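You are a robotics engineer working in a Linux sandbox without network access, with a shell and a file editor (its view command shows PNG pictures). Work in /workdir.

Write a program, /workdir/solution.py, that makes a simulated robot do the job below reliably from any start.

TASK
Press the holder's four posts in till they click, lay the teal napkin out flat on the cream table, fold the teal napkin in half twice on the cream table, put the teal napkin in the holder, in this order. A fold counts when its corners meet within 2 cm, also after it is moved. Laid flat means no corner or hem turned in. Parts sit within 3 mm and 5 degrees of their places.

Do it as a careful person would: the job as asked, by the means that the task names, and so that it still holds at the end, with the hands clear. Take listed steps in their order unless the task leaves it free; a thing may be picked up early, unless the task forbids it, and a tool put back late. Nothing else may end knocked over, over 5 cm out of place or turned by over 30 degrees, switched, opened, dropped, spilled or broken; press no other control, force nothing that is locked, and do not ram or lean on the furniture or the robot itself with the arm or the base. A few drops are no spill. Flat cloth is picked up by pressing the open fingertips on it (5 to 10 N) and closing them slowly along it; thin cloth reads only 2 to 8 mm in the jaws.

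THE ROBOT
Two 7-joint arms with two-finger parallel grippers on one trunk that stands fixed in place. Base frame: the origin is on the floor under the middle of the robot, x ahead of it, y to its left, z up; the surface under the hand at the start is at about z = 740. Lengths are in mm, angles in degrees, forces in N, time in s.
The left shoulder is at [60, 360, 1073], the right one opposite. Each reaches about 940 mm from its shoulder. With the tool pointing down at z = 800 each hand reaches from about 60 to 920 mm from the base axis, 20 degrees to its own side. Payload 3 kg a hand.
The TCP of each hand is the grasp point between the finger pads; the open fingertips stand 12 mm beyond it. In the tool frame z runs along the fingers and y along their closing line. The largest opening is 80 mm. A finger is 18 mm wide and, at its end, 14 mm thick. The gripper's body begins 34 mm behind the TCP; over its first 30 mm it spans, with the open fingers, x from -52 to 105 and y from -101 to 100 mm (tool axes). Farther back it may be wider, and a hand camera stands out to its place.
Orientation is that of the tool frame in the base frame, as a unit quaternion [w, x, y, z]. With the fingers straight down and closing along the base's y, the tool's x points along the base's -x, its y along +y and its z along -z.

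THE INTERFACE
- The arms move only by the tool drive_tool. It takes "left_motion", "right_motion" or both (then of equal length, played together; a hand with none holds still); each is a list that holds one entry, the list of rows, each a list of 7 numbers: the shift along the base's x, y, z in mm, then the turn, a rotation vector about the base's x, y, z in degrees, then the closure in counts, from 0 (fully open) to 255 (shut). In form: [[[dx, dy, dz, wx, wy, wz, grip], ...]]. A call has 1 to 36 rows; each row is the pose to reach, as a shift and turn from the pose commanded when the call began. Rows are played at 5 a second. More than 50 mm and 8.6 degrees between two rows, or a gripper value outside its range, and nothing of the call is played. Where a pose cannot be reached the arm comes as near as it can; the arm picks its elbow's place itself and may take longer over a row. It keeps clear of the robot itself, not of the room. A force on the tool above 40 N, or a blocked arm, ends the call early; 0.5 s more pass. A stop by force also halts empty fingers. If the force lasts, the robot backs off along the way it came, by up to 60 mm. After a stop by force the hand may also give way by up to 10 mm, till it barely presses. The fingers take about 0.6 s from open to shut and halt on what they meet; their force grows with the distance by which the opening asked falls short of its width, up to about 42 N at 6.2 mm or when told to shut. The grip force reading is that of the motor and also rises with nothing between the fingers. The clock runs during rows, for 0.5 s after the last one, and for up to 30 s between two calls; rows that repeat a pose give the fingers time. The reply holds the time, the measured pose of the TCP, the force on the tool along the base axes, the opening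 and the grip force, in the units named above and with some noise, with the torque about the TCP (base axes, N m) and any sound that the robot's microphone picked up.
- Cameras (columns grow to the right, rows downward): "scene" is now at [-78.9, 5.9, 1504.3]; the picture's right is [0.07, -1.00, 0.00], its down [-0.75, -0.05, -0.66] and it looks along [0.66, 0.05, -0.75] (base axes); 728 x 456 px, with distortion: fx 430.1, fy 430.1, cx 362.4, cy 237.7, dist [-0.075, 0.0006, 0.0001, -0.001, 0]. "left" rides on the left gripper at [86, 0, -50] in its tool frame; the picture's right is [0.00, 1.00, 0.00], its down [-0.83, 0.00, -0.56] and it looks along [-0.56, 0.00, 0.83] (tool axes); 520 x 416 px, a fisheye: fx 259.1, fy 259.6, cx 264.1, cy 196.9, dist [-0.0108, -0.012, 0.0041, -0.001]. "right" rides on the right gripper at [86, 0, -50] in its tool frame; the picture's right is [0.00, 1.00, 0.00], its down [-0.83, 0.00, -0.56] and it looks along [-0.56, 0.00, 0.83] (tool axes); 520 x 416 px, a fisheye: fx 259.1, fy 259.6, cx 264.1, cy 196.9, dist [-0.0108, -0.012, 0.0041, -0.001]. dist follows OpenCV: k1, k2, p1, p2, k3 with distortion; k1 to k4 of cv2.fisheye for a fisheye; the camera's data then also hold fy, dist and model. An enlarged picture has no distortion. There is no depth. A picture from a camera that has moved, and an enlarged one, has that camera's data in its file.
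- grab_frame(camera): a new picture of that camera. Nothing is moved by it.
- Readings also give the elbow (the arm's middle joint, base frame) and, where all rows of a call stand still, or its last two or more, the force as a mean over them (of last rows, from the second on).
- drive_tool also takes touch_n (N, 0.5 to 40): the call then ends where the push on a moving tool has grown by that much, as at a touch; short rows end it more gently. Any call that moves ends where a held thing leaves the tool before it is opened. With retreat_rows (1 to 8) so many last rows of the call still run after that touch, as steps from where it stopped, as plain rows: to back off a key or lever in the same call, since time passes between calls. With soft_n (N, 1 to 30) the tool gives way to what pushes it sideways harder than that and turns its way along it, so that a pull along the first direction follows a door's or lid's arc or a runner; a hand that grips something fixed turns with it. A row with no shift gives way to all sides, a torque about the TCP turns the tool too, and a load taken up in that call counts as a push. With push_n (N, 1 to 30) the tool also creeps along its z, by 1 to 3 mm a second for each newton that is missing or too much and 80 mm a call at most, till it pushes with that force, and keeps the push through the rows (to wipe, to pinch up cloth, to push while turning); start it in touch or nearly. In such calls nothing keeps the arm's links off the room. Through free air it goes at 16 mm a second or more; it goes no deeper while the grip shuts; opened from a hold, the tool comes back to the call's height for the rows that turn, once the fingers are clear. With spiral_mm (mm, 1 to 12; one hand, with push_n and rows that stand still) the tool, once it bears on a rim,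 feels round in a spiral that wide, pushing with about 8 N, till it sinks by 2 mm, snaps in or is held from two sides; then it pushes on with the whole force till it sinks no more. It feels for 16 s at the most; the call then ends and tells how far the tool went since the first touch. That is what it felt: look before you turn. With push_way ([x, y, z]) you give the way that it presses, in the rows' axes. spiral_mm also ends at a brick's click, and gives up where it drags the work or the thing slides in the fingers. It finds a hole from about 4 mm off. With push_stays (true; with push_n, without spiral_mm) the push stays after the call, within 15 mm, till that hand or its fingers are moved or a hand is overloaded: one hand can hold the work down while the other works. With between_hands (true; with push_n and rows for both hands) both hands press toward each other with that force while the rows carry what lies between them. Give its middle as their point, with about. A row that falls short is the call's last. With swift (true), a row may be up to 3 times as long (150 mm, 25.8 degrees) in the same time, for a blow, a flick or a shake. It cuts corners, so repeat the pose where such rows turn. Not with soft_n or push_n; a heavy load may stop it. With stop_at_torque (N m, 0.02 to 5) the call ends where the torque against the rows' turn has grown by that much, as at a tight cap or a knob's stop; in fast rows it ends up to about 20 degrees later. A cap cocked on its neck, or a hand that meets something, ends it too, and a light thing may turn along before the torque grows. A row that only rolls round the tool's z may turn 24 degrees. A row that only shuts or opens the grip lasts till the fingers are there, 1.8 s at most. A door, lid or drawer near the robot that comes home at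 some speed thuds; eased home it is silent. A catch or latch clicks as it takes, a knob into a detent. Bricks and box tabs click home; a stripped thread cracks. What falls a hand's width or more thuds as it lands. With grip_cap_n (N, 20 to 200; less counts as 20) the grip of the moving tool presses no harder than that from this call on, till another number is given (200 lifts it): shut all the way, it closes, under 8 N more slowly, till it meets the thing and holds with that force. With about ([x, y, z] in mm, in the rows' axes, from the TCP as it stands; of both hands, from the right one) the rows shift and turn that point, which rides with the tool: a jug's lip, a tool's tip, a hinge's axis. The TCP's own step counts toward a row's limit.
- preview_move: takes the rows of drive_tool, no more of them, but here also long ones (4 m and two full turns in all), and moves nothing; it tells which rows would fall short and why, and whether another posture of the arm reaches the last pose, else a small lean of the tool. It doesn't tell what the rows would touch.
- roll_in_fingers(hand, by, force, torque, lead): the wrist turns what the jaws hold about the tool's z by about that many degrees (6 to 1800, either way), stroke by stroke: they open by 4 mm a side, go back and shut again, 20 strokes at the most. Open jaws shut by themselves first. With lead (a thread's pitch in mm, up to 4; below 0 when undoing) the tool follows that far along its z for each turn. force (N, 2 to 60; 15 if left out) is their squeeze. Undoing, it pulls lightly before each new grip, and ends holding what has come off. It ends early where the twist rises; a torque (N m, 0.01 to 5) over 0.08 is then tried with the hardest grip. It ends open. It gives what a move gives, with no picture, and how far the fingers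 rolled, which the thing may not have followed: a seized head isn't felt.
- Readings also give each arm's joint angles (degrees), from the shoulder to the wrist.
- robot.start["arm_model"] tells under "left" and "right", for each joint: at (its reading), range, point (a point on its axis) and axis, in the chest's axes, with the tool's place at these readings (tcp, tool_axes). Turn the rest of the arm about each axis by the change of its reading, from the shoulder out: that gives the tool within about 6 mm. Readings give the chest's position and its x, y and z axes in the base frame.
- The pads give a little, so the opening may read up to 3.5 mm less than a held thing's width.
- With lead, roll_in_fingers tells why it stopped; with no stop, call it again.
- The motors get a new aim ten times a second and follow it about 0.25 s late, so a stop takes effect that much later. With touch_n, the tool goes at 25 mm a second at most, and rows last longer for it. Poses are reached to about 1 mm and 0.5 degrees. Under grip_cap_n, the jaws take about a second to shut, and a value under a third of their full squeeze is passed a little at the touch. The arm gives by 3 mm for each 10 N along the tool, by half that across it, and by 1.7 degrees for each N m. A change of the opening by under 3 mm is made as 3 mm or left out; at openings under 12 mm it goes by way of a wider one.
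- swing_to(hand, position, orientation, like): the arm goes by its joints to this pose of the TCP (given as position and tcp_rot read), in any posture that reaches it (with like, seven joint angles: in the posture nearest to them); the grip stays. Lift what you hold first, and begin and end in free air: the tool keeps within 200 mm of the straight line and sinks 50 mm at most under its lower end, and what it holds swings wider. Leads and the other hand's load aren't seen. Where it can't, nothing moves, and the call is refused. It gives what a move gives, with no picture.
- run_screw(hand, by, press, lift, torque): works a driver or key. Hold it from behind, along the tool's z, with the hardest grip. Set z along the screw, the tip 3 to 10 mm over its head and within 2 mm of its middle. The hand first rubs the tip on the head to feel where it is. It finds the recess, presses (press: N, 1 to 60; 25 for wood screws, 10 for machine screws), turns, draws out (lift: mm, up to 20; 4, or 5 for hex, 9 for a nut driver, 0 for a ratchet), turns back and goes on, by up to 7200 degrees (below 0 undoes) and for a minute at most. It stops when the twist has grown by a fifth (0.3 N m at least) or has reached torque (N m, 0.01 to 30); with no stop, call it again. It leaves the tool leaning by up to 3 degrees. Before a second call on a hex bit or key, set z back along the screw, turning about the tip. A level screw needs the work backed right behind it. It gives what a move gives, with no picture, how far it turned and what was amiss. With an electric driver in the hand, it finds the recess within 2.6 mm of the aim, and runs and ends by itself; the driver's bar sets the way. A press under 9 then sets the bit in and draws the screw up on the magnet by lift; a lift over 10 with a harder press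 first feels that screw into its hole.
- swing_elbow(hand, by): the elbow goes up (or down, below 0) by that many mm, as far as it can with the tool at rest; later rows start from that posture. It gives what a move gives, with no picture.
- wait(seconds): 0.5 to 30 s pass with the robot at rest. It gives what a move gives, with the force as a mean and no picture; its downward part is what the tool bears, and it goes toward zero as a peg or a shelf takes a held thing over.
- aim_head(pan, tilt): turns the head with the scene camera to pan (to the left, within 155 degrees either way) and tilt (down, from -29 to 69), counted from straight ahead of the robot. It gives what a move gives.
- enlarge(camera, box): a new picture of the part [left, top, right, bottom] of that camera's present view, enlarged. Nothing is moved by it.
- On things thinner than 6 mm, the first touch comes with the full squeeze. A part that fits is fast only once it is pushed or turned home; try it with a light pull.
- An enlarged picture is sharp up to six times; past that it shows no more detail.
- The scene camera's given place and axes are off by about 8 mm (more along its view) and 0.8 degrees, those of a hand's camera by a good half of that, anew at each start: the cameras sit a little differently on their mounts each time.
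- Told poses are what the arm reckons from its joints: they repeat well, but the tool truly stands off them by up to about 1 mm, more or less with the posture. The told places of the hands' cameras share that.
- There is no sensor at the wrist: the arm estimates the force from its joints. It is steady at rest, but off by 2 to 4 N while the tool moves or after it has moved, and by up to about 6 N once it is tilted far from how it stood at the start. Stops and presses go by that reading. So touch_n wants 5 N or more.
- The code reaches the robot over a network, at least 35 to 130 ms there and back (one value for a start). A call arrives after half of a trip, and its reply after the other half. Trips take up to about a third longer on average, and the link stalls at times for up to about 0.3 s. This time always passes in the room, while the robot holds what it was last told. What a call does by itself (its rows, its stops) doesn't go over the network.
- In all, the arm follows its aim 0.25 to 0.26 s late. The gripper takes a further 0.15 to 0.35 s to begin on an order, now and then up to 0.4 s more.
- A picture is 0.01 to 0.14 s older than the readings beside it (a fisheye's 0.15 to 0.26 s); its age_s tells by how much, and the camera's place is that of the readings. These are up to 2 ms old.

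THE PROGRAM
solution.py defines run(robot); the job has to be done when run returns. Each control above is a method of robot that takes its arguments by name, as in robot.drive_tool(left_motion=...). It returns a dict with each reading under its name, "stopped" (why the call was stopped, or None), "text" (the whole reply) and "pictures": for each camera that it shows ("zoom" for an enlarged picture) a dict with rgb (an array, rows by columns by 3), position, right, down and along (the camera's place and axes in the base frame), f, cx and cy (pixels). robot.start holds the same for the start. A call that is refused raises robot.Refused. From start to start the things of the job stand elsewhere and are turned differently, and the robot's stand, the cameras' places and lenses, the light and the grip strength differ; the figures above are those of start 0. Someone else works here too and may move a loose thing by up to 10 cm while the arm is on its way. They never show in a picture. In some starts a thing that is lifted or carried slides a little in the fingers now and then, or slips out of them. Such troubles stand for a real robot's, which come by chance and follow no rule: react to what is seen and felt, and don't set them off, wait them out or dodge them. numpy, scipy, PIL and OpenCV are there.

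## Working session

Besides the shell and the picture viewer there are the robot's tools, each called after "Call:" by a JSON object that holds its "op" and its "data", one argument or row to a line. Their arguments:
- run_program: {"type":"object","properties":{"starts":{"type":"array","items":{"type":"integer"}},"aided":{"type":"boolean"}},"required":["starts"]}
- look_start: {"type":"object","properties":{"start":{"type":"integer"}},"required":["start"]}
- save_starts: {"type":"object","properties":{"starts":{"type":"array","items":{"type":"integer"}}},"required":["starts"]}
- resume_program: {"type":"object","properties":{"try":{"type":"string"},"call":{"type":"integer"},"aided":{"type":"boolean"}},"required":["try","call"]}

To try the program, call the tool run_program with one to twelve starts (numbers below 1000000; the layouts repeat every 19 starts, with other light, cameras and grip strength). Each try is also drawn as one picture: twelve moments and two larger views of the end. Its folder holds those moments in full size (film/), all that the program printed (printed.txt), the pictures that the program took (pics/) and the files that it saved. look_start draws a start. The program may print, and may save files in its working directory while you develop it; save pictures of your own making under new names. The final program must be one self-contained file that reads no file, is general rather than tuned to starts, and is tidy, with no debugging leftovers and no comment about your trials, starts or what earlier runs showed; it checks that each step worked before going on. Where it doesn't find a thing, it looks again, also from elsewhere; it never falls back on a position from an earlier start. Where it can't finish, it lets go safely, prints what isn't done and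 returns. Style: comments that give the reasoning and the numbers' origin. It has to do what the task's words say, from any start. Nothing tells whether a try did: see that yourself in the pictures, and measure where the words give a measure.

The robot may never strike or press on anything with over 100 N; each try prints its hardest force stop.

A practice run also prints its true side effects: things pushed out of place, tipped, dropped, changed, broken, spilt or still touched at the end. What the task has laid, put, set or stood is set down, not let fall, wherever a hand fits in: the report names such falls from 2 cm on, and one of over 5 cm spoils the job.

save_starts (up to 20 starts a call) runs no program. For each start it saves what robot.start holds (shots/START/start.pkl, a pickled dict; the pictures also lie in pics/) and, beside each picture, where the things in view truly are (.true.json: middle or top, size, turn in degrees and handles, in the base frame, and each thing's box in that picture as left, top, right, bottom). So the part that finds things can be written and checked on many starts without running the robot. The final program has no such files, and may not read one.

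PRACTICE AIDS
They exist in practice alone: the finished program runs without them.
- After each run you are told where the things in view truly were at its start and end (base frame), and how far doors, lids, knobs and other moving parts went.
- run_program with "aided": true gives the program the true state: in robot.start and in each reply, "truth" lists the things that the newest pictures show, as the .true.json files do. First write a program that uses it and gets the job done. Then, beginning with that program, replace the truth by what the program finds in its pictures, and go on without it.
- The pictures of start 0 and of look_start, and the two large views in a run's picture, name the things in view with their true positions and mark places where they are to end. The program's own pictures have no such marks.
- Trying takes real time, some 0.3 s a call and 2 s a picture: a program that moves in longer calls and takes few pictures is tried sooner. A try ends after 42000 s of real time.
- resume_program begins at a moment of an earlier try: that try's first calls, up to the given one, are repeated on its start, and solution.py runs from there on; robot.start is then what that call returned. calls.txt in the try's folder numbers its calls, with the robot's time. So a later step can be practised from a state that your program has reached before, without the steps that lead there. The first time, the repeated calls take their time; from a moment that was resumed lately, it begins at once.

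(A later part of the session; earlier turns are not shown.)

```bash
cd /workdir; cat src/c_room.py src/e_shape.py
```

```text
# ---- The work place ----

PARK = {"left": Pose([430.0, 380.0, 1250.0]), "right": Pose([430.0, -330.0, 1250.0])}  # out of the head's view
PARK_JOINTS = (0, -33, 0, 124, 0, 89, 0)
HEAD_AIMS = ((8, 44), (20, 52), (-8, 52), (8, 36))     # the first takes in the whole table
TRAVEL_Z = 890.0    # a carried post's foot then clears the other posts and the crumpled napkin (about 830)
POST_JAWS = 32.0    # leaves 9 mm a side round a post
HOLDER_GRIP_Z = 792.0   # the TCP at a seated post: the hand's body is then 13 mm over the others
# The hand's body with its camera, and the wrist above it (tool axes), from the robot's description.
HAND_BODY = np.array([[x, y, z] for x, y in ((-40, -101), (-52, 0), (-40, 101), (40, 101), (110, 25), (110, -25), (40, -101))
                      for z in (-34, -100)] + [[-55, 0, -200], [55, 0, -200], [0, 55, -200], [0, -55, -200]], float)
HAND_BOXES = [((-40, -101, -100), (40, 101, -34)), ((-52, -30, -100), (110, 30, -34))]    # the same as two boxes


class Room:
    """What is known of the table and the rigid things on it, and safe ways round them."""

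    def __init__(self, robot):
        self.rig = Rig(robot)
        self.cream = {}
        self.table = self.holder = self.block = None
        self.seated = set()     # the holder's holes that have their posts
        self.in_block = []      # the block's seats that may hold a post
        self.lane = 0.0         # the y along which the napkin is worked
        self.home = None        # where the holder stood before it was slid anywhere

    # -- moving --

    def wall_gap(self, pose):
        """How far the hand stays inside the table's edges at the walls, and 5 mm off the counter on its right."""
        own = own_places(pose.p + HAND_BODY @ pose.rot.T, self.table)
        return min(*(np.array(TABLE_SIZE) / 2 - own.max(0)), TABLE_SIZE[1] / 2 + COUNTER_GAP - 5 + own[:, 1].min())

    def leeway(self, pose, jaws):
        """How far hand and fingers stay from the standing posts and from the holder's and the block's rims.

        These all rise from the table, so where a pose is clear, the way straight down to it is clear too.
        """
        posts = [*placed(HOLES, self.holder)[list(self.seated)], *placed(SEATS, self.block)[list(set(self.in_block))]]
        balls = [(*post, z, BALL_RADIUS) for post in posts
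                 for z in np.linspace(HOLDER_Z, POST_FOOT_Z + POST_LENGTH - BALL_RADIUS, 7)]
        # The rims count from 4 mm under their tops, so that fingers may stand on those.
        boxes = placed(rectangle(HOLDER_SIDE, HOLDER_SIDE), self.holder), placed(rectangle(*BLOCK_SIZE), self.block)
        rims = np.vstack([np.linspace(box, np.roll(box, 1, 0), 30).reshape(-1, 2) for box in boxes])
        balls = np.vstack(balls + [np.c_[rims, np.tile([HOLDER_Z - 4, 0.0], (len(rims), 1))]])
        own = (balls[:, :3] - pose.p) @ pose.rot
        span = np.array([FINGER[0] / 2, jaws / 2 + FINGER[1] + 1])
        return min(np.min(np.linalg.norm(own - np.clip(own, low, high), axis=1) - balls[:, 3])
                   for low, high in HAND_BOXES + [(at(-span, -34), at(span, TIP))])

    def clear(self, hand, pose, jaws):
        """Whether a hand may stand there: within reach, its body off walls and table, and 3 mm off the rigid things."""
        return (reaches(hand, pose) and self.wall_gap(pose) > 0 and min(pose.p[2] + HAND_BODY @ pose.rot[2]) > TABLE_Z + 12
                and (pose.p[2] > TRAVEL_Z or self.leeway(pose, jaws) > 3))

    def pose_at(self, hand, p, prefer=None, turns=range(-180, 181, 5), tilts=(0,), spare=0.0):
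        """A pose at p that reach and walls allow, turned and tilted as little as may be; or None."""
        prefer = bearing(hand, p) if prefer is None else prefer
        for tilt in tilts:
            poses = [tilted(p, prefer + turn, tilt) for turn in turns]
            poses = [pose for pose in poses if reaches(hand, pose, spare) and self.wall_gap(pose) > -10]
            if poses:
                return min(poses, key=lambda pose: abs(pose.yaw - prefer) - 4 * min(self.wall_gap(pose), 10))
        return None

    def travel(self, hand, goal, height=TRAVEL_Z, **options):
        """Up, across and down to a pose. False if the hand was stopped or fell short."""
        start = self.rig.pose(hand)
        way = [goal]
        if goal.p[2] < height:
            way.insert(0, goal.at_height(height))
        if start.p[2] < height - 3:
            way.insert(0, start.at_height(height))
        if dist(start.p[:2], goal.p[:2]) < 25 and abs(start.yaw - goal.yaw) < 10:
            way = [goal]
        reply = self.rig.follow({hand: way}, **options)
        self.mind_elbow(hand)
        return not reply["stopped"] and dist(self.rig.pose(hand).p, goal.p) < 8

    def mind_elbow(self, hand):
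        """Untwists the left arm when its elbow, some 70 mm thick, strays toward the wall."""
        if hand == "left" and self.rig.now["left_elbow"][1] > self.table[1] + TABLE_SIZE[1] / 2 - 115:
            pose, joints = self.rig.pose(hand), list(self.rig.now["left_joint angles"])
            joints[0], joints[2] = -bearing(hand, pose.p), 0.0
            self.rig.swing(hand, pose, joints)

    def park(self, hands=HANDS):
        """Takes the hands out of the head's view; by the joints, which also resets the elbows."""
        away = {h: self.rig.pose(h) for h in hands if dist(self.rig.pose(h).p, PARK[h].p) > 10}
        # Such a swing may sink by 50 mm.
        low = {h: pose.at_height(TRAVEL_Z + 55) for h, pose in away.items() if pose.p[2] < TRAVEL_Z + 50}
        if low:
            self.rig.go(low)
        for hand in away:
            self.rig.swing(hand, PARK[hand], PARK_JOINTS)

    def settle(self, hand, goal):
        """Takes out the millimetre or two by which a long move ends off its goal."""
        for _ in range(3):
            if dist(self.rig.pose(hand).p, goal.p) > 0.5:
                self.rig.go({hand: goal}, rest=1)

    # -- looking --

    def look_from(self, aim):
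        """The head's view with that pan and tilt."""
        if dist(self.rig.now["head pan, tilt"], aim) > 1:
            self.rig.note(self.rig.robot.aim_head(pan=aim[0], tilt=aim[1]))
        return self.look("scene")

    def look_closely(self, outline):
        """An enlarged view from the head of that outline on the table."""
        return self.rig.enlarge(self.look("scene"), [at(p, TABLE_Z) for p in outline])

    def look(self, camera):
        view = self.rig.look(camera)
        if camera not in self.cream:
            # Before the table is found: the part ahead of the robot that any table it works at covers.
            area = (placed(rectangle(450, 750), (675, 75, 0)) if self.table is None
                    else placed(rectangle(*TABLE_SIZE), self.table))
            self.cream[camera] = cream_of(view, area)
        return view

    def find_things(self):
        """Table, holder and block from the head's camera, turning the head if one is missing."""
        for aim in HEAD_AIMS:
            view, cream = self.look_from(aim), self.cream["scene"]
            table = find_table(view, cream)
            holder = None if table is None else find_holder(view, cream, table)
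            block = None if holder is None else find_block(view, cream, table, holder)
            if block is not None:
                self.table, self.holder, self.block = table, holder, block
                return view
        raise Trouble("the table, the holder or the posts' block was not found")

    def survey(self):
        """Finds the things, and the cameras' mount errors from the holder's holes seen from several sides."""
        self.park()
        scene = self.find_things()
        sightings = []

        def sight(camera, view):
            holder = find_holder(view, self.cream[camera], self.table)
            if holder is not None:
                holder[2] = self.holder[2] + wrap(holder[2] - self.holder[2], 90)
                if dist(holder[:2], self.holder[:2]) < 60:
                    sightings.extend((camera, view.picture, k, view.project(at(place, HOLDER_Z)))
                                     for k, place in holes_in(view, holder).items())

        sight("scene", self.rig.enlarge(scene, [at(p, HOLDER_Z) for p in placed(rectangle(400, 400), self.holder)]))
        for hand in HANDS:
            away = heading(bearing(hand, self.holder))
            short = max(0.0, dist(self.holder[:2], SHOULDER[hand][:2]) - 720)
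            spot = self.holder[:2] - away * short
            spot[1] = max(spot[1], self.table[1] - TABLE_SIZE[1] / 2 + 150)
            for turn, z in ((40, 950), (-35, 1000), (-115, 1000)):
                self.travel(hand, Pose(at(spot, z), angle_of(away) + turn * SIDE[hand], away * min(short / 8, 15)), rest=1)
                sight(hand, self.look(hand))
            self.park([hand])
        if min(sum(s[0] == camera for s in sightings) for camera in self.rig.mount) < 3:
            return False
        mounts, holder = fit_mounts(sightings, self.holder)
        self.rig.mount.update(mounts)
        self.find_things()
        if dist(holder[:2], self.holder[:2]) < 8:
            self.holder = holder
        return True

    def refind_holder(self):
        """The holder's pose anew from the head, with its holes keeping their numbers."""
        self.park()
        for aim, loaded in itertools.product(HEAD_AIMS, (False, True)):
            holder = find_holder(self.look_from(aim), self.cream["scene"], self.table, loaded)
            if holder is not None:
                self.holder = np.r_[holder[:2], self.holder[2] + wrap(holder[2] - self.holder[2], 90)]
                return
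        raise Trouble("the holder is no longer to be seen")

    def refind_block(self):
        """The block's pose anew from the head, unless the closer look before still agrees with that."""
        self.park()
        block = find_block(self.look_from(HEAD_AIMS[0]), self.cream["scene"], self.table, self.holder)
        if block is not None and dist(block[:2], self.block[:2]) > 18:
            self.block = np.r_[block[:2], self.block[2] + wrap(block[2] - self.block[2], 180)]

    def grip_post(self, hand, pose, foot_z):
        """Shuts the jaws on the upright post near that pose, after a last look; False if it isn't there."""
        self.travel(hand, pose.at_height(foot_z + POST_LENGTH + 47), opening=POST_JAWS, rest=1)
        place, score = find_upright_post(self.look(hand), self.cream[hand], pose.p, foot_z, 16.0)
        if score < POST_SEEN:
            return False
        pose = Pose(at(place, pose.p[2]), pose.yaw, pose.lean)
        above = pose.at_height(foot_z + POST_LENGTH + TIP + 6)
        self.rig.go({hand: above})
        self.settle(hand, above)
        self.rig.go({hand: pose}, touch_n=8)
        if self.rig.pose(hand).p[2] < above.p[2] - 15:     # past the post's top, so it is between the fingers
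            self.settle(hand, pose)
            self.rig.set_jaws([hand], 0.0, rows=2)
        log("  grip", hand, pose, "w", self.rig.width(hand), "t", self.rig.now["time_s"])  # DEV
        if not self.holds_post(hand):
            self.let_go_post(hand)
        return self.holds_post(hand)

    def holds_post(self, hand):
        return abs(self.rig.width(hand) - 2 * POST_RADIUS) < 3.0

    def let_go_post(self, hand):
        self.rig.set_jaws([hand], POST_JAWS, rows=3)
        self.rig.go({hand: self.rig.pose(hand).at_height(TRAVEL_Z)}, speed=150)

    def slide_holder(self, goal, near=10.0, square=5.0):
        """Slides the holder by a seated post to within `near` mm and `square` degrees of a pose."""
        for _ in range(6 if len(self.seated) > 1 else 2):     # by one post it can hardly be turned
            self.refind_holder()
            self.home = self.holder if self.home is None else self.home
            log("  slide: holder", self.holder, "goal", goal, devtruth(self.rig, "napkin holder"), "t", self.rig.now["time_s"])  # DEV
            if dist(self.holder[:2], goal[:2]) < near and abs(self.holder[2] - goal[2]) < square:
                return True
            move = next(filter(None, (self.holder_move(hand, self.holder + part * (goal - self.holder))
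                                      for part in (1.0, 0.5) for hand in HANDS[::-1])), None)
            if move is None:
                return False
            hand, start, end = move
            if self.grip_post(hand, start, POST_FOOT_Z):
                self.rig.go({hand: end}, speed=60)
                log("    slid", start, end, self.rig.force(hand), self.rig.now[hand + "_ft_torque"])  # DEV
                self.let_go_post(hand)
        return False

    def holder_move(self, hand, goal):
        """(hand, pose at a post, pose at that post's goal), or None.

        A round post turns in the jaws under about 0.25 N m, so the one is taken about which the
        table's friction has the least moment: in line with the shift, or off it to suit the turn.
        """
        shift, turn = goal[:2] - self.holder[:2], goal[2] - self.holder[2]
        spin = 103.0 ** 2 * math.radians(turn)      # friction acts 103 mm from such a square's middle on average

        def moment(k):
            arms = [placed(HOLES[k], pose) - pose[:2] for pose in (self.holder, goal)]
            return max(abs(spin - left_of(arm) @ shift) for arm in arms)

        for k in sorted(self.seated, key=moment):
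            here, there = (at(placed(HOLES[k], pose), HOLDER_GRIP_Z) for pose in (self.holder, goal))
            for swing in sorted(range(-100, 101, 10), key=abs):
                yaw = bearing(hand, here) + swing - turn / 2
                ends = Pose(here, yaw), Pose(there, yaw + turn)
                if all(reaches(hand, pose, 5.0) and self.wall_gap(pose) > 5 for pose in ends):
                    return (hand, *ends)
        return None

    def sight_block(self):
        """Takes the block's exact pose from close by, True if it could; if it has been moved, the head finds it again."""
        for _ in range(3):
            spot = at(self.block, 915.0)
            spot[1] = min(spot[1], self.table[1] + TABLE_SIZE[1] / 2 - 115)
            spot[:2] = within_reach("left", spot, 750.0)
            along = wrap(self.block[2], 180)
            pose = self.pose_at("left", spot, along, tilts=(0, -15))
            if pose is not None and self.travel("left", pose, rest=1):
                view, cream = self.look("left"), self.cream["left"]
                rough = find_block(view, cream, self.table, self.holder)
                if rough is not None:
                    rough[2] = self.block[2] + wrap(rough[2] - self.block[2], 180)
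                    exact = refine_block(view, cream, rough)
                    near = dist(rough[:2], self.block[:2]) < 40
                    self.block = rough if exact is None else exact
                    if exact is not None and near:
                        return True
                    continue
            self.refind_block()
        return False

    def level_at(self, p):
        """The height of what lies under a place: the holder's top or the table's."""
        outline = placed(rectangle(HOLDER_SIDE, HOLDER_SIDE), self.holder).astype(np.float32)
        return HOLDER_Z if cv2.pointPolygonTest(outline, (float(p[0]), float(p[1])), False) > 0 else TABLE_Z

    def bare_table(self):
        """A chart, and its cells of table that bear neither the block nor the napkin."""
        chart, view = Chart(self.table, np.array([360.0, 510.0]), 5.0), self.look("scene")
        teal = view.sample(chart.grid(TABLE_Z + 1), tints(view, self.cream["scene"]))[..., 0] < -0.15
        return chart, (chart.mask(placed(rectangle(*TABLE_SIZE), self.table)) & ~(teal & seen(view, chart.grid(TABLE_Z)))
                       & ~chart.mask(placed(rectangle(*BLOCK_SIZE), self.block)))

    def open_spot(self, radius):
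        """A place that both hands reach, with bare table for up to that radius round it."""
        chart, bare = self.bare_table()
        bare &= ~chart.mask(placed(rectangle(HOLDER_SIDE, HOLDER_SIDE), self.holder))
        space, places = ndimage.distance_transform_edt(bare) * chart.step, chart.grid(0)[..., :2]
        for hand in HANDS:
            span = np.linalg.norm(places - SHOULDER[hand][:2], axis=-1)
            space[(span > 740) | (span < 430)] = 0
        score = np.minimum(space, radius) - 0.02 * np.linalg.norm(places - self.holder[:2], axis=-1)
        return places[np.unravel_index(score.argmax(), score.shape)]


def within_reach(hand, p, radius):
    """The level place nearest to p that lies within that radius of the hand's shoulder."""
    out = np.asarray(p[:2]) - SHOULDER[hand][:2]
    return SHOULDER[hand][:2] + unit(out) * min(np.linalg.norm(out), radius)
# ---- Making out the napkin ----

NAPKIN = 372.0      # its side; pale lines part it into four by four cells
CELL = 84.0         # the teal of a cell
LINE = 9.0          # the pale line on two sides of each cell; so two hems have a pale border and two have none


class Tip:
    """A point of the outline: its place, the way out from it, its opening angle, and how far round it lies."""

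    def __init__(self, place, out, opening, along):
        self.place, self.out, self.opening, self.along = place, out, opening, along
        self.true = False   # whether it is one of the napkin's own corners
        self.blunt = False  # whether a close look has shown it to be turned in
    def __repr__(self): return f"{'C' if self.true else 't'}{self.place.astype(int)}"  # DEV


def teal_in(view, cream, grid):
    """Which points of a grid the view shows as teal: over about half of the napkin's own tint."""
    tint = view.sample(grid, tints(view, cream))[..., 0] * seen(view, grid)
    return tint < (min(-0.15, 0.45 * np.median(tint[tint < -0.15])) if np.any(tint < -0.15) else -0.15)


class Outline:
    """The napkin as one view shows it, taken to lie at one height."""

    def __init__(self, view, cream, table, level=TABLE_Z + 2):
        chart = self.chart = Chart(table, np.array([360.0, 510.0]), 1.5)
        self.view, self.cream, self.level = view, cream, level
        self.teal = teal_in(view, cream, chart.grid(level)) & chart.mask(placed(rectangle(*TABLE_SIZE), table))
        # Closing by 14 mm bridges the pale lines.
        size = 2 * round(7 / chart.step) + 1
        whole = cv2.morphologyEx(self.teal.astype(np.uint8), cv2.MORPH_CLOSE,
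                                 cv2.getStructuringElement(cv2.MORPH_ELLIPSE, (size, size)))
        contours = cv2.findContours(whole, cv2.RETR_EXTERNAL, cv2.CHAIN_APPROX_NONE)[0]
        contour = max(contours, key=cv2.contourArea, default=np.zeros((1, 1, 2), np.int32))
        self.area = cv2.contourArea(contour) * chart.step ** 2
        self.found = self.area > CELL ** 2
        if self.found:
            points = ndimage.gaussian_filter1d(chart.places(contour[:, 0]), 1.0, axis=0, mode="wrap")
            way = np.r_[0, np.cumsum(np.linalg.norm(np.roll(points, -1, 0) - points, axis=1))]
            marks = np.arange(0, way[-1], 2.0)
            self.points = np.transpose([np.interp(marks, way[:-1], column, period=way[-1]) for column in points.T])
            self.mask, self.girth = chart.mask(self.points), way[-1]
            self.middle = chart.places(np.argwhere(self.mask).mean(0)[::-1])
            self.tips = self.find_tips()
            self.mark_corners()
            middle, sides, angle = cv2.minAreaRect(self.points.astype(np.float32))
            self.box = np.array([*middle, wrap(angle + 90 * (sides[0] < sides[1]), 180)])    # along its length
            self.length, self.width = max(sides), min(sides)
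            self.fill = self.area / np.prod(sides)

    def find_tips(self):
        """The outline's points, judged over 40 mm to each side."""
        back, ahead = np.roll(self.points, 20, 0) - self.points, np.roll(self.points, -20, 0) - self.points
        back, ahead = (v / np.linalg.norm(v, axis=1, keepdims=True) for v in (back, ahead))
        turn = np.degrees(np.arctan2(ahead[:, 0] * back[:, 1] - ahead[:, 1] * back[:, 0], np.sum(ahead * back, 1)))
        opening = (turn * np.sign(cv2.contourArea(self.points.astype(np.float32), True))) % 360
        sharp = (opening == ndimage.minimum_filter1d(opening, 25, mode="wrap")) & (opening < 150)
        return [Tip(self.points[i], unit(-back[i] - ahead[i]), opening[i], 2.0 * i) for i in np.flatnonzero(sharp)]

    def mark_corners(self):
        """A true corner is the tip of a whole cell; a fold cuts its cells short."""
        labels, count = ndimage.label(ndimage.binary_erosion(self.teal & self.mask))
        # The sixteenth largest patch as a share of a cell; the erosion takes 0.07 off it.
        self.least_cell = np.sort(np.r_[np.zeros(16), np.bincount(labels.ravel())[1:]])[-16] * (self.chart.step / CELL) ** 2
        for label in range(1, count + 1):
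            cell = self.chart.places(np.argwhere(labels == label)[:, ::-1]).astype(np.float32)
            if not 0.55 < len(cell) * (self.chart.step / CELL) ** 2 < 1.25:
                continue
            box = cv2.minAreaRect(cell)
            fill = len(cell) * self.chart.step ** 2 / np.prod(box[1])
            if fill < 0.72 or min(box[1]) < 0.7 * CELL or max(box[1]) > 1.2 * CELL:
                continue
            for tip in self.tips:
                for vertex in cv2.boxPoints(box):
                    out = unit(vertex - box[0])
                    if dist(vertex, tip.place) < 17 and tip.opening < 120 and out @ tip.out > 0.9:
                        tip.true, tip.out = True, out

    def corners(self):
        """The tips that lie outermost along the four diagonals of its box, each with that diagonal."""
        ways = [heading(self.box[2] + turn) for turn in (45, 135, 225, 315)]
        return [(max(self.tips, key=lambda tip: tip.place @ out), out) for out in ways]

    def depth(self, place):
        """How far inside the outline a place lies."""
        return cv2.pointPolygonTest(self.points.astype(np.float32), (float(place[0]), float(place[1])), True)

    def side(self, angle):
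        """The way out from the box's side that faces nearest to that angle, and how far out that side lies."""
        turn = 90 * round((angle - self.box[2]) / 90)
        return heading(self.box[2] + turn), (self.width if turn % 180 else self.length) / 2

    def bordered_way(self, along):
        """Of a direction and its opposite, the one whose hem has the pale border: darker and bluer than the table."""
        image = tints(self.view, self.cream, 0.5)
        own = (self.points - self.box[:2]) @ np.array([along, left_of(along)]).T

        def paleness(sign):
            hem = self.points[(sign * own[:, 0] > np.max(sign * own[:, 0]) - 25)
                              & (np.abs(own[:, 1]) < np.abs(own[:, 1]).max() - 30)]
            lines = hem[:, None] + sign * np.array([3, 5, 7, 15, 18, 21])[:, None] * along
            t = self.view.sample(np.dstack([lines, np.full(lines.shape[:2], self.level)]), image)
            return np.median(np.sum((t[:, :3] - t[:, 3:])[..., [0, 2]], axis=(1, 2)))

        log("  border", round(paleness(1) / 3, 2), round(paleness(-1) / 3, 2))  # DEV
        return min((1, -1), key=paleness) * along

    def shift_to(self, view, cream, place):
        """How far a closer view puts the cloth round that place from here, and how well the two then agree."""
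        patch, wide = Chart(place, 90.0, 1.5), Chart(place, 111.0, 1.5)
        grid = patch.grid(self.level)
        close = (teal_in(view, cream, grid) - 0.5) * seen(view, grid)
        cells = self.chart.cells(wide.grid(0)).astype(np.float32)
        own = cv2.remap(self.teal.astype(np.float32), cells[..., 0], cells[..., 1], cv2.INTER_LINEAR) - 0.5
        _, best, _, cell = cv2.minMaxLoc(cv2.matchTemplate(own, close.astype(np.float32), cv2.TM_CCORR))
        return patch.origin - wide.places(cell), best / max(np.sum(close ** 2), 1.0)


def cloth_in(view, cream, grid):
    """Which points of a grid, in steps of 0.5 mm, show the napkin with its pale border."""
    teal = teal_in(view, cream, grid)
    tint, gap = view.sample(grid, tints(view, cream))[..., 0], ndimage.distance_transform_edt(~teal) * 0.5
    table = ((gap > 14) & (gap < 26) & seen(view, grid)).astype(np.float32)
    # The border is bluer than the table beside it by 0.06 and more; in a shadow both are redder.
    beside = cv2.GaussianBlur(tint * table, (0, 0), 24) / np.maximum(cv2.GaussianBlur(table, (0, 0), 24), 1e-3)
    return ndimage.binary_opening(teal | (tint < beside - 0.04) & (gap < 12) & seen(view, grid), iterations=3)


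def level_grid(origin, ahead, across, rows, columns):
    """Points on a lying cloth, in steps of 0.5 mm over those two ranges."""
    grid = origin + np.arange(*rows, 0.5)[:, None, None] * ahead + np.arange(*columns, 0.5)[:, None] * across
    return np.dstack([grid, np.full(grid.shape[:2], TABLE_Z + 2)])


def find_tip(view, cream, place, out):
    """The cloth's outermost point near a place, and its width 6 mm behind that; or None.

    An open corner is 14 to 27 mm wide there, one that is turned in 30 and more.
    """
    grid = level_grid(place, out, left_of(out), (-70, 70), (-70, 70))
    cloth = cloth_in(view, cream, grid)
    end = max(np.flatnonzero(cloth.sum(1) > 2), default=0)
    if not 12 <= end < len(cloth) - 1:
        return None
    return grid[end - 6][cloth[end - 6]].mean(0)[:2] + 3 * out, cloth[end - 12].sum() * 0.5


def find_corner(view, cream, guess, ahead, across, reach, length=110.0):
    """Where a hem meets a side within `reach` of a guess, and the way that hem runs; or None.

    The cloth lies `ahead` of the hem and `across` from the side. So much of the hem's length is used.
    """
    grid = level_grid(guess, ahead, across, (-reach - 25, reach + 70), (-reach - 25, reach + length))
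    cloth, visible = cloth_in(view, cream, grid), seen(view, grid)

    def edge(cloth, visible, lines):
        """(line, first point with cloth) for those lines on which bare table is seen before it."""
        lines = lines[lines < len(cloth)]
        first = cloth[lines].argmax(1)
        return np.c_[lines, first][(first > 20) & visible[lines, first - 20]]

    hem = edge(cloth.T, visible.T, int(2 * (2 * reach + 25)) + np.arange(0, 120, 4))
    if len(hem) < 8:
        return None
    side = edge(cloth, visible, int(np.median(hem[:, 1])) + np.arange(24, 100, 4))
    if len(side) < 8:
        return None
    column = np.median(side[:, 1])
    hem = edge(cloth.T, visible.T, int(column) + np.arange(20, int(2 * length), 4))
    if len(hem) < 20:
        return None
    slope = stats.theilslopes(hem[:, 1], hem[:, 0])[0]
    row = np.median(hem[:, 1] - slope * (hem[:, 0] - column))
    column += slope * (np.median(side[:, 0]) - row)
    return grid[0, 0, :2] + (row * ahead + column * across) / 2, unit(across + slope * ahead)
```

```bash
cd /workdir; cat /tmp/fl.sh; cat /tmp/top.py; ls runs | tail -30; /tmp/fl.sh runs/093_start19 runs/093_start21 runs/093_start26 runs/093_start36 | cut -c1-200 | head -150
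```

```text
#!/bin/bash
for r in "$@"; do echo "== $r"; awk '/^SEE/{for(i=1;i<=NF;i++) if($i=="open"){printf "%s%s ", ($2=="s0"?"":$2":"), $(i+1)}} /^ move/{printf "[%s%s%s] ",$2,($2=="tip"?substr($4,3,1):""),($3<0?"-":"")} /blocked/{printf "BLK "} /^FLAT/{printf "FLAT "} /flipped/{printf "FLIP "} /misfit/{printf "mis%s ",$2} /set down/{printf "SD "} /^  short/{printf "sh "} /hover failed/{printf "HF "} END{print ""}' $r/log.txt; done
import sys,pickle,cv2,numpy as np
sys.path.insert(0,'/workdir/src')
from dev import load_mod
m=load_mod()
# usage: top.py cols size run:t1,t2.. ; top-down views of the head's looks
cols,S=int(sys.argv[1]),int(sys.argv[2]); out=[]
for a in sys.argv[3:]:
    run,_,sel=a.partition(':')
    D=[d for d in pickle.load(open(f'/workdir/runs/{run}/seen.pkl','rb')) if d['camera']=='scene']
    idx=range(len(D)) if not sel else [i for s in sel.split(',') for i in (range(int(s.split('..')[0]),min(len(D),int(s.split('..')[1])+1)) if '..' in s else [int(s)])]
    for i in idx:
        d=D[i]; v=m.View(d['picture'],d['mount']); o=m.Outline(v,d['cream'],d['table'])
        half=max(130.,min(250.,o.length/2+45))
        ch=m.Chart(o.box[:2],half,2*half/(S-1))
        im=v.sample(ch.grid(742))[...,::-1].copy(); im=np.clip(255*(im/255.)**.7,0,255).astype(np.uint8)
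        if d['truth']:
            for k,c in enumerate(d['truth']['own_corners']):
                cv2.putText(im,str(k),tuple(int(x)+5 for x in ch.cells(v.on_level(v.project(np.array([c],float)),742)[0])),0,.4,(0,0,255),1)
                cv2.circle(im,tuple(int(x) for x in ch.cells(v.on_level(v.project(np.array([c],float)),742)[0])),4,(0,0,255),1)
        for t in o.tips: cv2.circle(im,tuple(int(x) for x in ch.cells(t.place)),2,(0,255,255) if t.true else (255,0,255),-1)
        cv2.putText(im,f"{run.split('start')[1]}:{i} {d['tag']}",(3,13),0,.45,(0,0,0),1); out.append(im[:S,:S])
while len(out)%cols: out.append(out[0]*0)
cv2.imwrite('/workdir/v/a.png',np.vstack([np.hstack(out[k:k+cols]) for k in range(0,len(out),cols)]))
076_start11
077_start11
078_start11
079_start11
080_start11
081_start11
082_start11
083_start11
084_start11
085_start11
086_start17
087_start17
088_start11
089_start2
089_start8
090_start8
091_start13
092_start13
093_start19
093_start20
093_start21
093_start22
093_start24
093_start26
093_start27
093_start30
093_start32
093_start34
093_start35
093_start36
== runs/093_start19
0.2 [tips-] 0.32 [tips] 0.44 [tips-] 0.46 [tipl] 0.31 [tipl] 0.33 [tips-] 0.51 [tips] BLK sh 0.88 s0b:0.92 [tips-] 0.85 s0b:0.86 [hem] FLIP 0.62 [tips-] 0.75 [hem] 0.94 s0b:0.96 [hem-] 0.95 s0b:0.96 [
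== runs/093_start21
0.19 [tipl] 0.31 [tips-] 0.43 [tips] BLK sh 0.35 [tips-] 0.47 [tips] 0.93 s0b:0.94 [hem-] 0.95 s0b:0.96 [tips] 0.29 [tips-] 0.54 [tipl] 0.39 [tips-] 0.37 [tips-] 0.42 [tipl] 0.34 [tipl] 0.33 [tipl] 0.
== runs/093_start26
0.18 [tips-] 0.3 [tips-] 0.52 [tipl] 0.42 [tipl] 0.34 [tipl] 0.32 [tipl] 0.29 [tipl] 0.39 [tipl] 0.35 [tipl] 0.37 [tips-] 0.48 [tipl] 0.43 [tipl] 0.47 [tipl] 0.4 [tipl] 0.29 [tipl] 0.33 [tips-] 0.46 [
== runs/093_start36
0.2 [tips] 0.33 [tips-] 0.73 [hem-] 0.93 s0b:0.93 [hem] 0.99 s0b:0.99 FLAT fold_first:0.51 mis15 fold_second:0.25 mis22 0.25 [tips] 0.39 [tips-] 0.54 [tips-] 0.81 s0b:0.82 [tips] 0.79 s0b:0.79 [tips-]
```

View /workdir/v/a1.png

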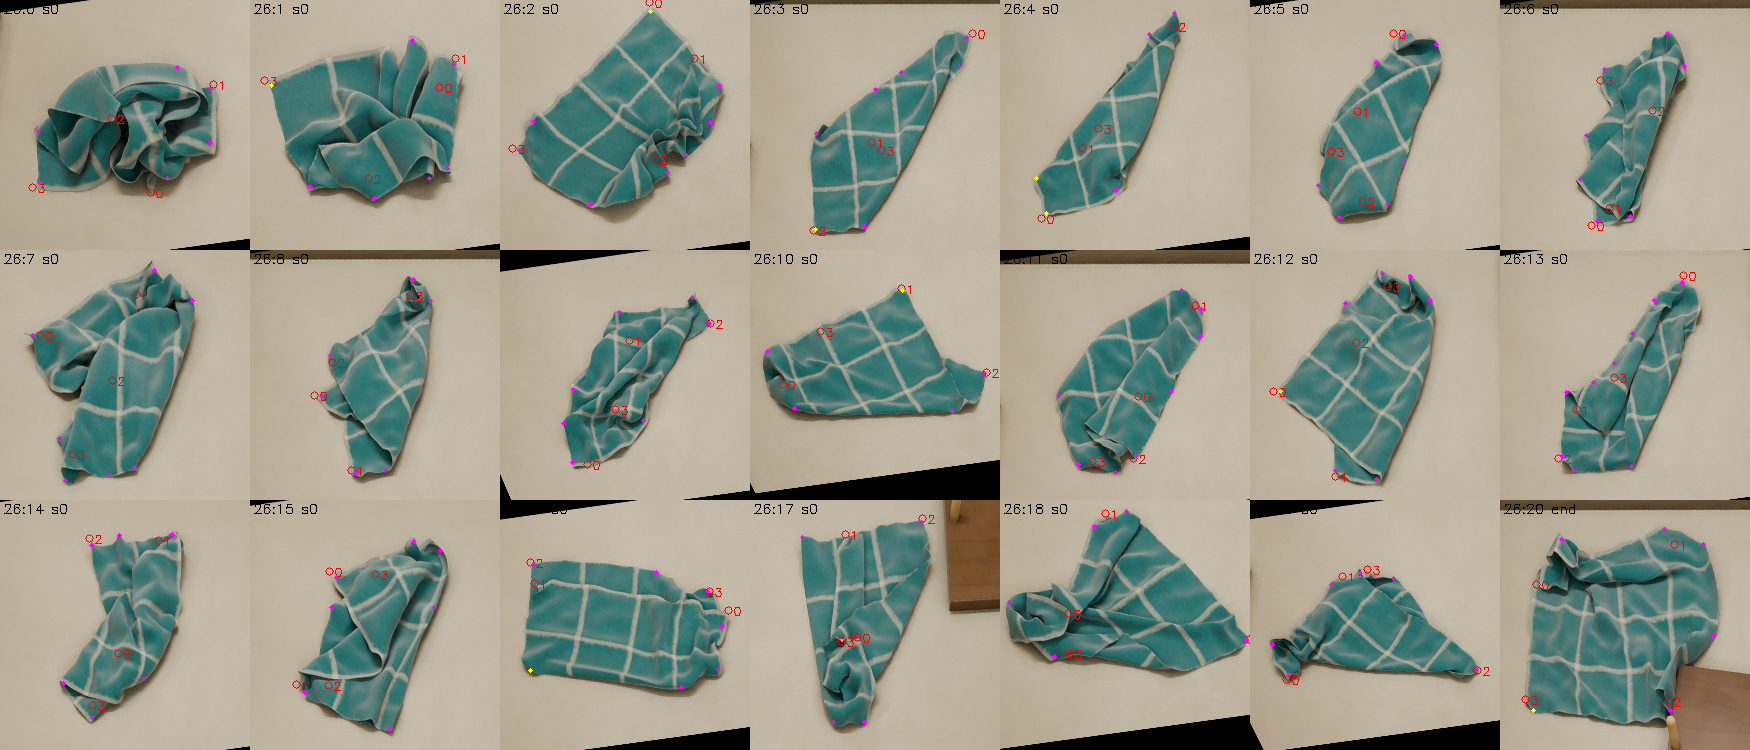

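```bash
cd /workdir; for f in src/z2[0-9].py src/z3[0-9].py src/z4[0-9].py; do echo "== $f: $(grep -E '^def |^    def |^#' $f | tr '\n' ' ' | cut -c1-260)"; done; cat src/z38.py src/z37.py; cat src/zcom.py; grep -h "^lane" runs/093_*/log.txt | sort | uniq -c
```

```text
== src/z20.py: def look(n,hand): def nudge(n,hand,top,low,move,depth,inset=25,jaws=0.0): def run(robot): 
== src/z21.py: def tc(n,cam='left'): def rakes(left,right,ahead,jaws,foot,insets,push,kind): def sfold(n,held,free,left,right,hem,angle,kind='b',jaws=44.,foot=5.,insets=(10,10),push=7,shrink=8.,endz=7.,iron=0,taut=True):     def route(hold): def run(robot): 
== src/z22.py: def tc(n,cam='left'): def rakes(left,right,ahead,jaws,foot,insets,push,kind): def kp(n,tag): def sfold(n,held,free,left,right,hem,angle,kind='b',jaws=44.,foot=5.,insets=(10,10),push=7,shrink=8.,endz=7.,iron=0,taut=True):     def route(hold): def sload(n,o,jaws
== src/z23.py: def tc(n,cam='left'): def kp(n,tag): def s_way(hold,hem,angle,L): def errs(tag,C,pairs,angle): def fold1(n,hem,angle,foot=5.,inset=4.,iron=4,over=8.,stroke=False): def fold2(n,pairs,hem,angle=0.,jaws=72.,foot=10.,inset=12.,push=12,iron=4,over=6.,shrink=6.): 
== src/z24.py: def tc(n,cam='left'): def kp(n,tag): def s_way(hold,hem,angle,L): def errs(tag,C,pairs,angle): def fold1(n,hem,angle,foot=5.,inset=4.,iron=4,over=8.,stroke=False): def fold2(n,pairs,hem,angle=0.,jaws=72.,foot=10.,inset=12.,push=12,iron=4,over=6.,shrink=6.): de
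== src/z25.py: def tc(n,cam='left'): def kp(n,tag): def arc(hold,hem,angle,L,foot,degs): def s_way(hold,hem,angle,L,foot,near): def errs(tag,C,pairs,angle): def fold1(n,hem,angle,foot=5.,inset=4.,iron=4,over=8.): def strip_pairs(C): def fold2(n,hem,angle=0.,bite=34.,gap=8.,i
== src/z26.py: def tc(n,cam='left'): def kp(n,tag): def arc(hold,hem,angle,L,foot,degs,less=10): def s_way(hold,hem,angle,L,foot,near): def errs(tag,C,pairs,angle): def fold1(n,hem,angle,foot=5.,inset=4.,iron=4,over=8.,rim=8.): def strip_pairs(C): def fold2(n,middle,angle=0.
== src/z27.py: def tc(n,cam='left'): def kp(n,tag): def arc(hold,hem,angle,L,foot,degs,less=10): def s_way(hold,hem,angle,L,foot,near): def errs(tag,C,pairs,angle): def fold1(n,hem,angle,foot=5.,inset=4.,iron=4,over=8.,rim=8.): def strip_pairs(C): def fold2(n,middle,angle=0.
== src/z28.py: def run(robot): 
== src/z29.py: def tc(n,cam='left'): def kp(n,tag): def arc(hold,hem,angle,L,foot,degs,less=10): def s_way(hold,hem,angle,L,foot,near): def errs(tag,C,pairs,angle): def rel(n,C,angle,hand='right'): def sfold(n,ends,u,hem,lower,pairs,jaws,foot,tilts,push=7,iron=4,over=8.,rim=
== src/z30.py: def tc(n,cam='left'): def kp(n,tag): def arc(hold,hem,angle,L,foot,degs,less=10): def s_way(hold,hem,angle,L,foot,near): def errs(tag,C,pairs,angle): def fold1(n,hem,angle,foot=5.,inset=4.,iron=4,over=8.,rim=8.): def strip_pairs(C): def fold2(n,middle,angle=0.
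== src/z31.py: def tc(n,cam='left'): def kp(n,tag): def errs(tag,C,pairs,angle): def rel(n,C,hand,angle): def hang_lay(n,hand,pose,way_angle,end,lean1,hang=245.,length=262.,lead=90.,jaws=64.): def run(robot): 
== src/z32.py: def tc(n,cam='left'): def kp(n,tag): def errs(tag,C,pairs,angle): def rel(n,C,hand,angle): def strip_pairs(C): def spread4(tag,C,angle): def lay2(n,route,angle,jaws,first=0): def fold2(n,middle,angle=0.,jaws=78.,inset=9.,cin=14.,push=9,off=0.): def run(robot):
== src/z33.py: def tc(n,cam='left'): def kp(n,tag): def errs(tag,C,pairs,angle): def rel(n,C,hand,angle): def strip_pairs(C): def spread4(tag,C,angle): def arc(hold,hem,angle,way,L,foot,degs,less=10): def s_way(hold,hem,angle,way,L,foot): def end_pinches(P,u,v,W,depth=30.,ja
== src/z34.py: def tc(n,cam='left'): def kp(n,tag): def errs(tag,C,pairs,angle): def rel(n,C,hand,angle): def strip_pairs(C): def spread4(tag,C,angle): def arc(hold,hem,angle,way,L,foot,degs,less=10): def s_way(hold,hem,angle,way,L,foot): def end_pinches(P,u,v,W,depth=30.,ja
== src/z35.py: def tc(n,cam='left'): def kp(n,tag): def rel(n,C,hand,angle): def strip_pairs(C): def spread4(tag,C,angle): def arc(hold,hem,angle,way,L,foot,degs,less=10): def s_way(hold,hem,angle,way,L,foot): def errs(tag,C,pairs,angle): def body_points(pose): def apart(sel
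== src/z36.py: def tc(n,cam='left'): def kp(n,tag): def rel(n,C,hand,angle): def strip_pairs(C): def spread4(tag,C,angle): def arc(hold,hem,angle,way,L,foot,degs,less=10): def s_way(hold,hem,angle,way,L,foot): def errs(tag,C,pairs,angle): def body_points(pose): def apart(sel
== src/z37.py: def tc(n,cam='left'): def kp(n,tag): def rel(n,C,hand,angle): def strip_pairs(C): def spread4(tag,C,angle): def trial(n,jaws,depth,push,iron):     def show(tag,C): log(' ',tag,{h:rel(n,C[k],h,angle_of(d)) for h,(k,d) in G.items()}) def run(robot): 
== src/z38.py: def tc(n,cam='left'): def kp(n,tag): def rel(n,C,hand,angle): def strip_pairs(C): def spread4(tag,C,angle): def lever(H,h,t0,u): def rake(H,poses,U,step,jaws,push): def trial(n,ui,step,push,iron,back):     def show(tag,C): log(' ',tag,{h:[[round(float((c[:2]-p
== src/z39.py: def tc(n,cam='left'): def kp(n,tag): def rel(n,C,hand,angle): def strip_pairs(C): def spread4(tag,C,angle): def arc(hold,hem,angle,way,L,foot,degs,less=10): def s_way(hold,hem,angle,way,L,foot): def errs(tag,C,pairs,angle): def body_points(pose): def apart(sel
== src/z40.py: def run(robot): 
== src/z41.py: def run(robot): 
== src/z42.py: def run(robot):     def trial(hands,push,rows,cap): 
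== src/z43.py: def run(robot): 
== src/z44.py: def run(robot): 
def tc(n,cam='left'):
    n.rig.look(cam); C=corners(n.rig)
    if C is None: n.rig.look('scene'); C=corners(n.rig)
    return C
def kp(n,tag):
    for h in n.hands.pinches: keep(n.room,tag,n.rig.look(h),h); SAVED[-1]['poses']={k:(p.p,p.yaw,p.lean) for k,p in n.hands.poses().items()}
    return corners(n.rig)
def rel(n,C,hand,angle):
    F=np.array([at(heading(angle),0),at(heading(angle+90),0),UP]); return [(F@(c-n.rig.pose(hand).p)).astype(int).tolist() for c in C]
def strip_pairs(C):
    k=int(np.argmin(C[:,1])); d=np.linalg.norm(C-C[k],axis=1); s=np.argsort(d)
    return list(s[2:]),list(s[:2])
def spread4(tag,C,angle):
    F=np.array([at(heading(angle),0),at(heading(angle+90),0),UP]); log('ERR',tag,((C-C.mean(0))@F.T).round().astype(int).tolist(),'max',round(max(dist(p,q) for p in C for q in C)))
def lever(H,h,t0,u):
    t=np.array(H.rig.now[h+'_ft_torque'])-t0[h]; return round(float(-1000*t[:2]@left_of(u)/max(H.rig.force(h)[2],1)))
def rake(H,poses,U,step,jaws,push):
    rig=H.rig; roll=lambda s:math.degrees(step/(s+14))
    lean=lambda h,p,r:Pose(p.p,p.yaw,poses[h].lean+r*U[h])
    H.descend({h:lean(h,p.moved(10*UP),roll(jaws)) for h,p in poses.items()}); t0={h:np.array(rig.now[h+'_ft_torque']) for h in poses}; H.press(push,poses)
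    log('  press',[(rig.pose(h).p-poses[h].p) for h in poses],[rig.force(h)[2] for h in poses],'lever',[lever(H,h,t0,U[h]) for h in poses])
    ts=np.r_[np.linspace(0,1,11)[1:],1,1]
    rig.play({h:[(lean(h,p.moved(at(t*jaws/2*U[h],0)),roll(max((1-t)*jaws,12))),(1-t)*jaws) for t in ts] for h,p in H.poses().items()},push_n=push,push_way=STRAIGHT_DOWN)
    w=[rig.width(h) for h in poses]; log('  shut',w,[rig.force(h) for h in poses],'lever',[lever(H,h,t0,U[h]) for h in poses])
    rig.go({h:lean(h,p.moved(30*UP),0) for h,p in H.poses().items()},speed=60); log('  up',[rig.width(h) for h in poses])
def trial(n,ui,step,push,iron,back):
    H,rig=n.hands,n.rig; n.room.park(); C=tc(n,'scene'); l,r=strip_pairs(C[:,:2]); u=unit((C[l].mean(0)-C[r].mean(0))[:2]); v=-left_of(u)
    G={'left':(l,-u),'right':(r,u)}; U={h:d for h,(k,d) in G.items()}; jaws=ui+6
    P={h:Pinch(np.min(C[k][:,:2]@d)*d+(np.max(C[k][:,:2]@v)+10)*v+(jaws/2-6)*d,angle_of(v),jaws,push=push,tilts=(0,)) for h,(k,d) in G.items()}
    poses=H.plan(P,lambda hold:[hold.poses(hold.middle,TOUCH_Z+40,hold.angle)])
    if poses is None or not H.hover(P,poses): log('no plan',poses); return
    def show(tag,C): log(' ',tag,{h:[[round(float((c[:2]-poses[h].p[:2])@d-jaws/2)),round(float((c[:2]-poses[h].p[:2])@v)),round(float(c[2]-741))] for c in C[k]] for h,(k,d) in G.items()})
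    log('TRIAL',ui,step,push,iron,back); show('before',C); rake(H,poses,U,step,jaws,push); show('held',kp(n,'held'))
    rig.go({h:Pose(at(p.p,TOUCH_Z+10),p.yaw,-back*U[h]) for h,p in H.poses().items()},speed=50)
    if iron: H.press(iron,HANDS)
    H.work_jaws(jaws+4,{h:-(jaws+4)/2*U[h] for h in HANDS},8,**(dict(push_n=iron,push_way=STRAIGHT_DOWN) if iron else {})); H.shift(40*UP,speed=60); H.shift(60*UP); show('after',kp(n,'after'))
def run(robot):
    room=Room(robot); restore(room); room.in_block=[]; n=Napkin(room); rig=room.rig; n.see('s0')
    for a in ((60.,1.4,18,6,2.),(44.,1.4,18,6,2.),(60.,2.2,18,6,0.),(32.,1.4,18,0,0.)): trial(n,*a)
    n.see('s1')
def tc(n,cam='left'):
    n.rig.look(cam); C=corners(n.rig)
    if C is None: n.rig.look('scene'); C=corners(n.rig)
    return C
def kp(n,tag):
    for h in n.hands.pinches: keep(n.room,tag,n.rig.look(h),h); SAVED[-1]['poses']={k:(p.p,p.yaw,p.lean) for k,p in n.hands.poses().items()}
    return corners(n.rig)
def rel(n,C,hand,angle):
    F=np.array([at(heading(angle),0),at(heading(angle+90),0),UP]); return [(F@(c-n.rig.pose(hand).p)).astype(int).tolist() for c in C]
def strip_pairs(C):
    k=int(np.argmin(C[:,1])); d=np.linalg.norm(C-C[k],axis=1); s=np.argsort(d)
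    return list(s[2:]),list(s[:2])
def spread4(tag,C,angle):
    F=np.array([at(heading(angle),0),at(heading(angle+90),0),UP]); log('ERR',tag,((C-C.mean(0))@F.T).round().astype(int).tolist(),'max',round(max(dist(p,q) for p in C for q in C)))
def trial(n,jaws,depth,push,iron):
    H,rig=n.hands,n.rig; n.room.park(); C=tc(n,'scene'); l,r=strip_pairs(C[:,:2]); u=unit((C[l].mean(0)-C[r].mean(0))[:2]); v=-left_of(u)
    G={'left':(l,unit(v-u)),'right':(r,unit(v+u))}
    P={h:Pinch(C[k][:,:2].mean(0)+depth*d,angle_of(d),jaws,push=push,tilts=(0,)) for h,(k,d) in G.items()}
    poses=H.plan(P,lambda hold:[hold.poses(hold.middle,TOUCH_Z+40,hold.angle)])
    if poses is None or not H.hover(P,poses): log('no plan',poses); return
    def show(tag,C): log(' ',tag,{h:rel(n,C[k],h,angle_of(d)) for h,(k,d) in G.items()})
    log('TRIAL',jaws,depth,push,iron); show('before',C); H.pinch(poses); H.shift(15*UP,speed=60); show('held',kp(n,'held'))
    H.rig.go({h:p.at_height(TOUCH_Z+10) for h,p in H.poses().items()},speed=50); H.press(iron,HANDS)
    H.work_jaws(jaws,dict.fromkeys(HANDS,np.zeros(2)),8,push_n=iron,push_way=STRAIGHT_DOWN); H.shift(40*UP,speed=60); H.shift(60*UP); show('after',kp(n,'after'))
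def run(robot):
    room=Room(robot); restore(room); room.in_block=[]; n=Napkin(room); rig=room.rig; n.see('s0')
    for a in ((46.,34.,26,15),(60.,42.,26,15),(78.,52.,26,15),(46.,34.,16,6)): trial(n,*a)
    n.see('s1')
def tc(n,cam='left'):
    n.rig.look(cam); C=corners(n.rig)
    if C is None: n.rig.look('scene'); C=corners(n.rig)
    return C
def kp(n,tag):
    for h in n.hands.pinches: keep(n.room,tag,n.rig.look(h),h); SAVED[-1]['poses']={k:(p.p,p.yaw,p.lean) for k,p in n.hands.poses().items()}
    return corners(n.rig)
def rel(n,C,hand,angle):
    F=np.array([at(heading(angle),0),at(heading(angle+90),0),UP]); return [(F@(c-n.rig.pose(hand).p)).astype(int).tolist() for c in C]
def strip_pairs(C):
    k=int(np.argmin(C[:,1])); d=np.linalg.norm(C-C[k],axis=1); s=np.argsort(d)
    return list(s[2:]),list(s[:2])
def spread4(tag,C,angle):
    F=np.array([at(heading(angle),0),at(heading(angle+90),0),UP]); log('ERR',tag,((C-C.mean(0))@F.T).round().astype(int).tolist(),'max',round(max(dist(p,q) for p in C for q in C)))
      1 lane 124 near 327 between -156 358
      1 lane 126 near 275 between -153 351
      1 lane 143 near 375 between -137 413
      1 lane 181 near 227 between -67 406
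      1 lane 187 near 223 between -93 467
      3 lane 71 near 423 between -194 296
      1 lane 76 near 279 between -197 301
      4 lane 79 near 427 between -176 304
      3 lane 82 near 427 between -198 318
      1 lane 83 near 223 between -197 310
      1 lane 83 near 323 between -197 331
      1 lane 97 near 223 between -176 322
      1 lane 99 near 327 between -181 358
```

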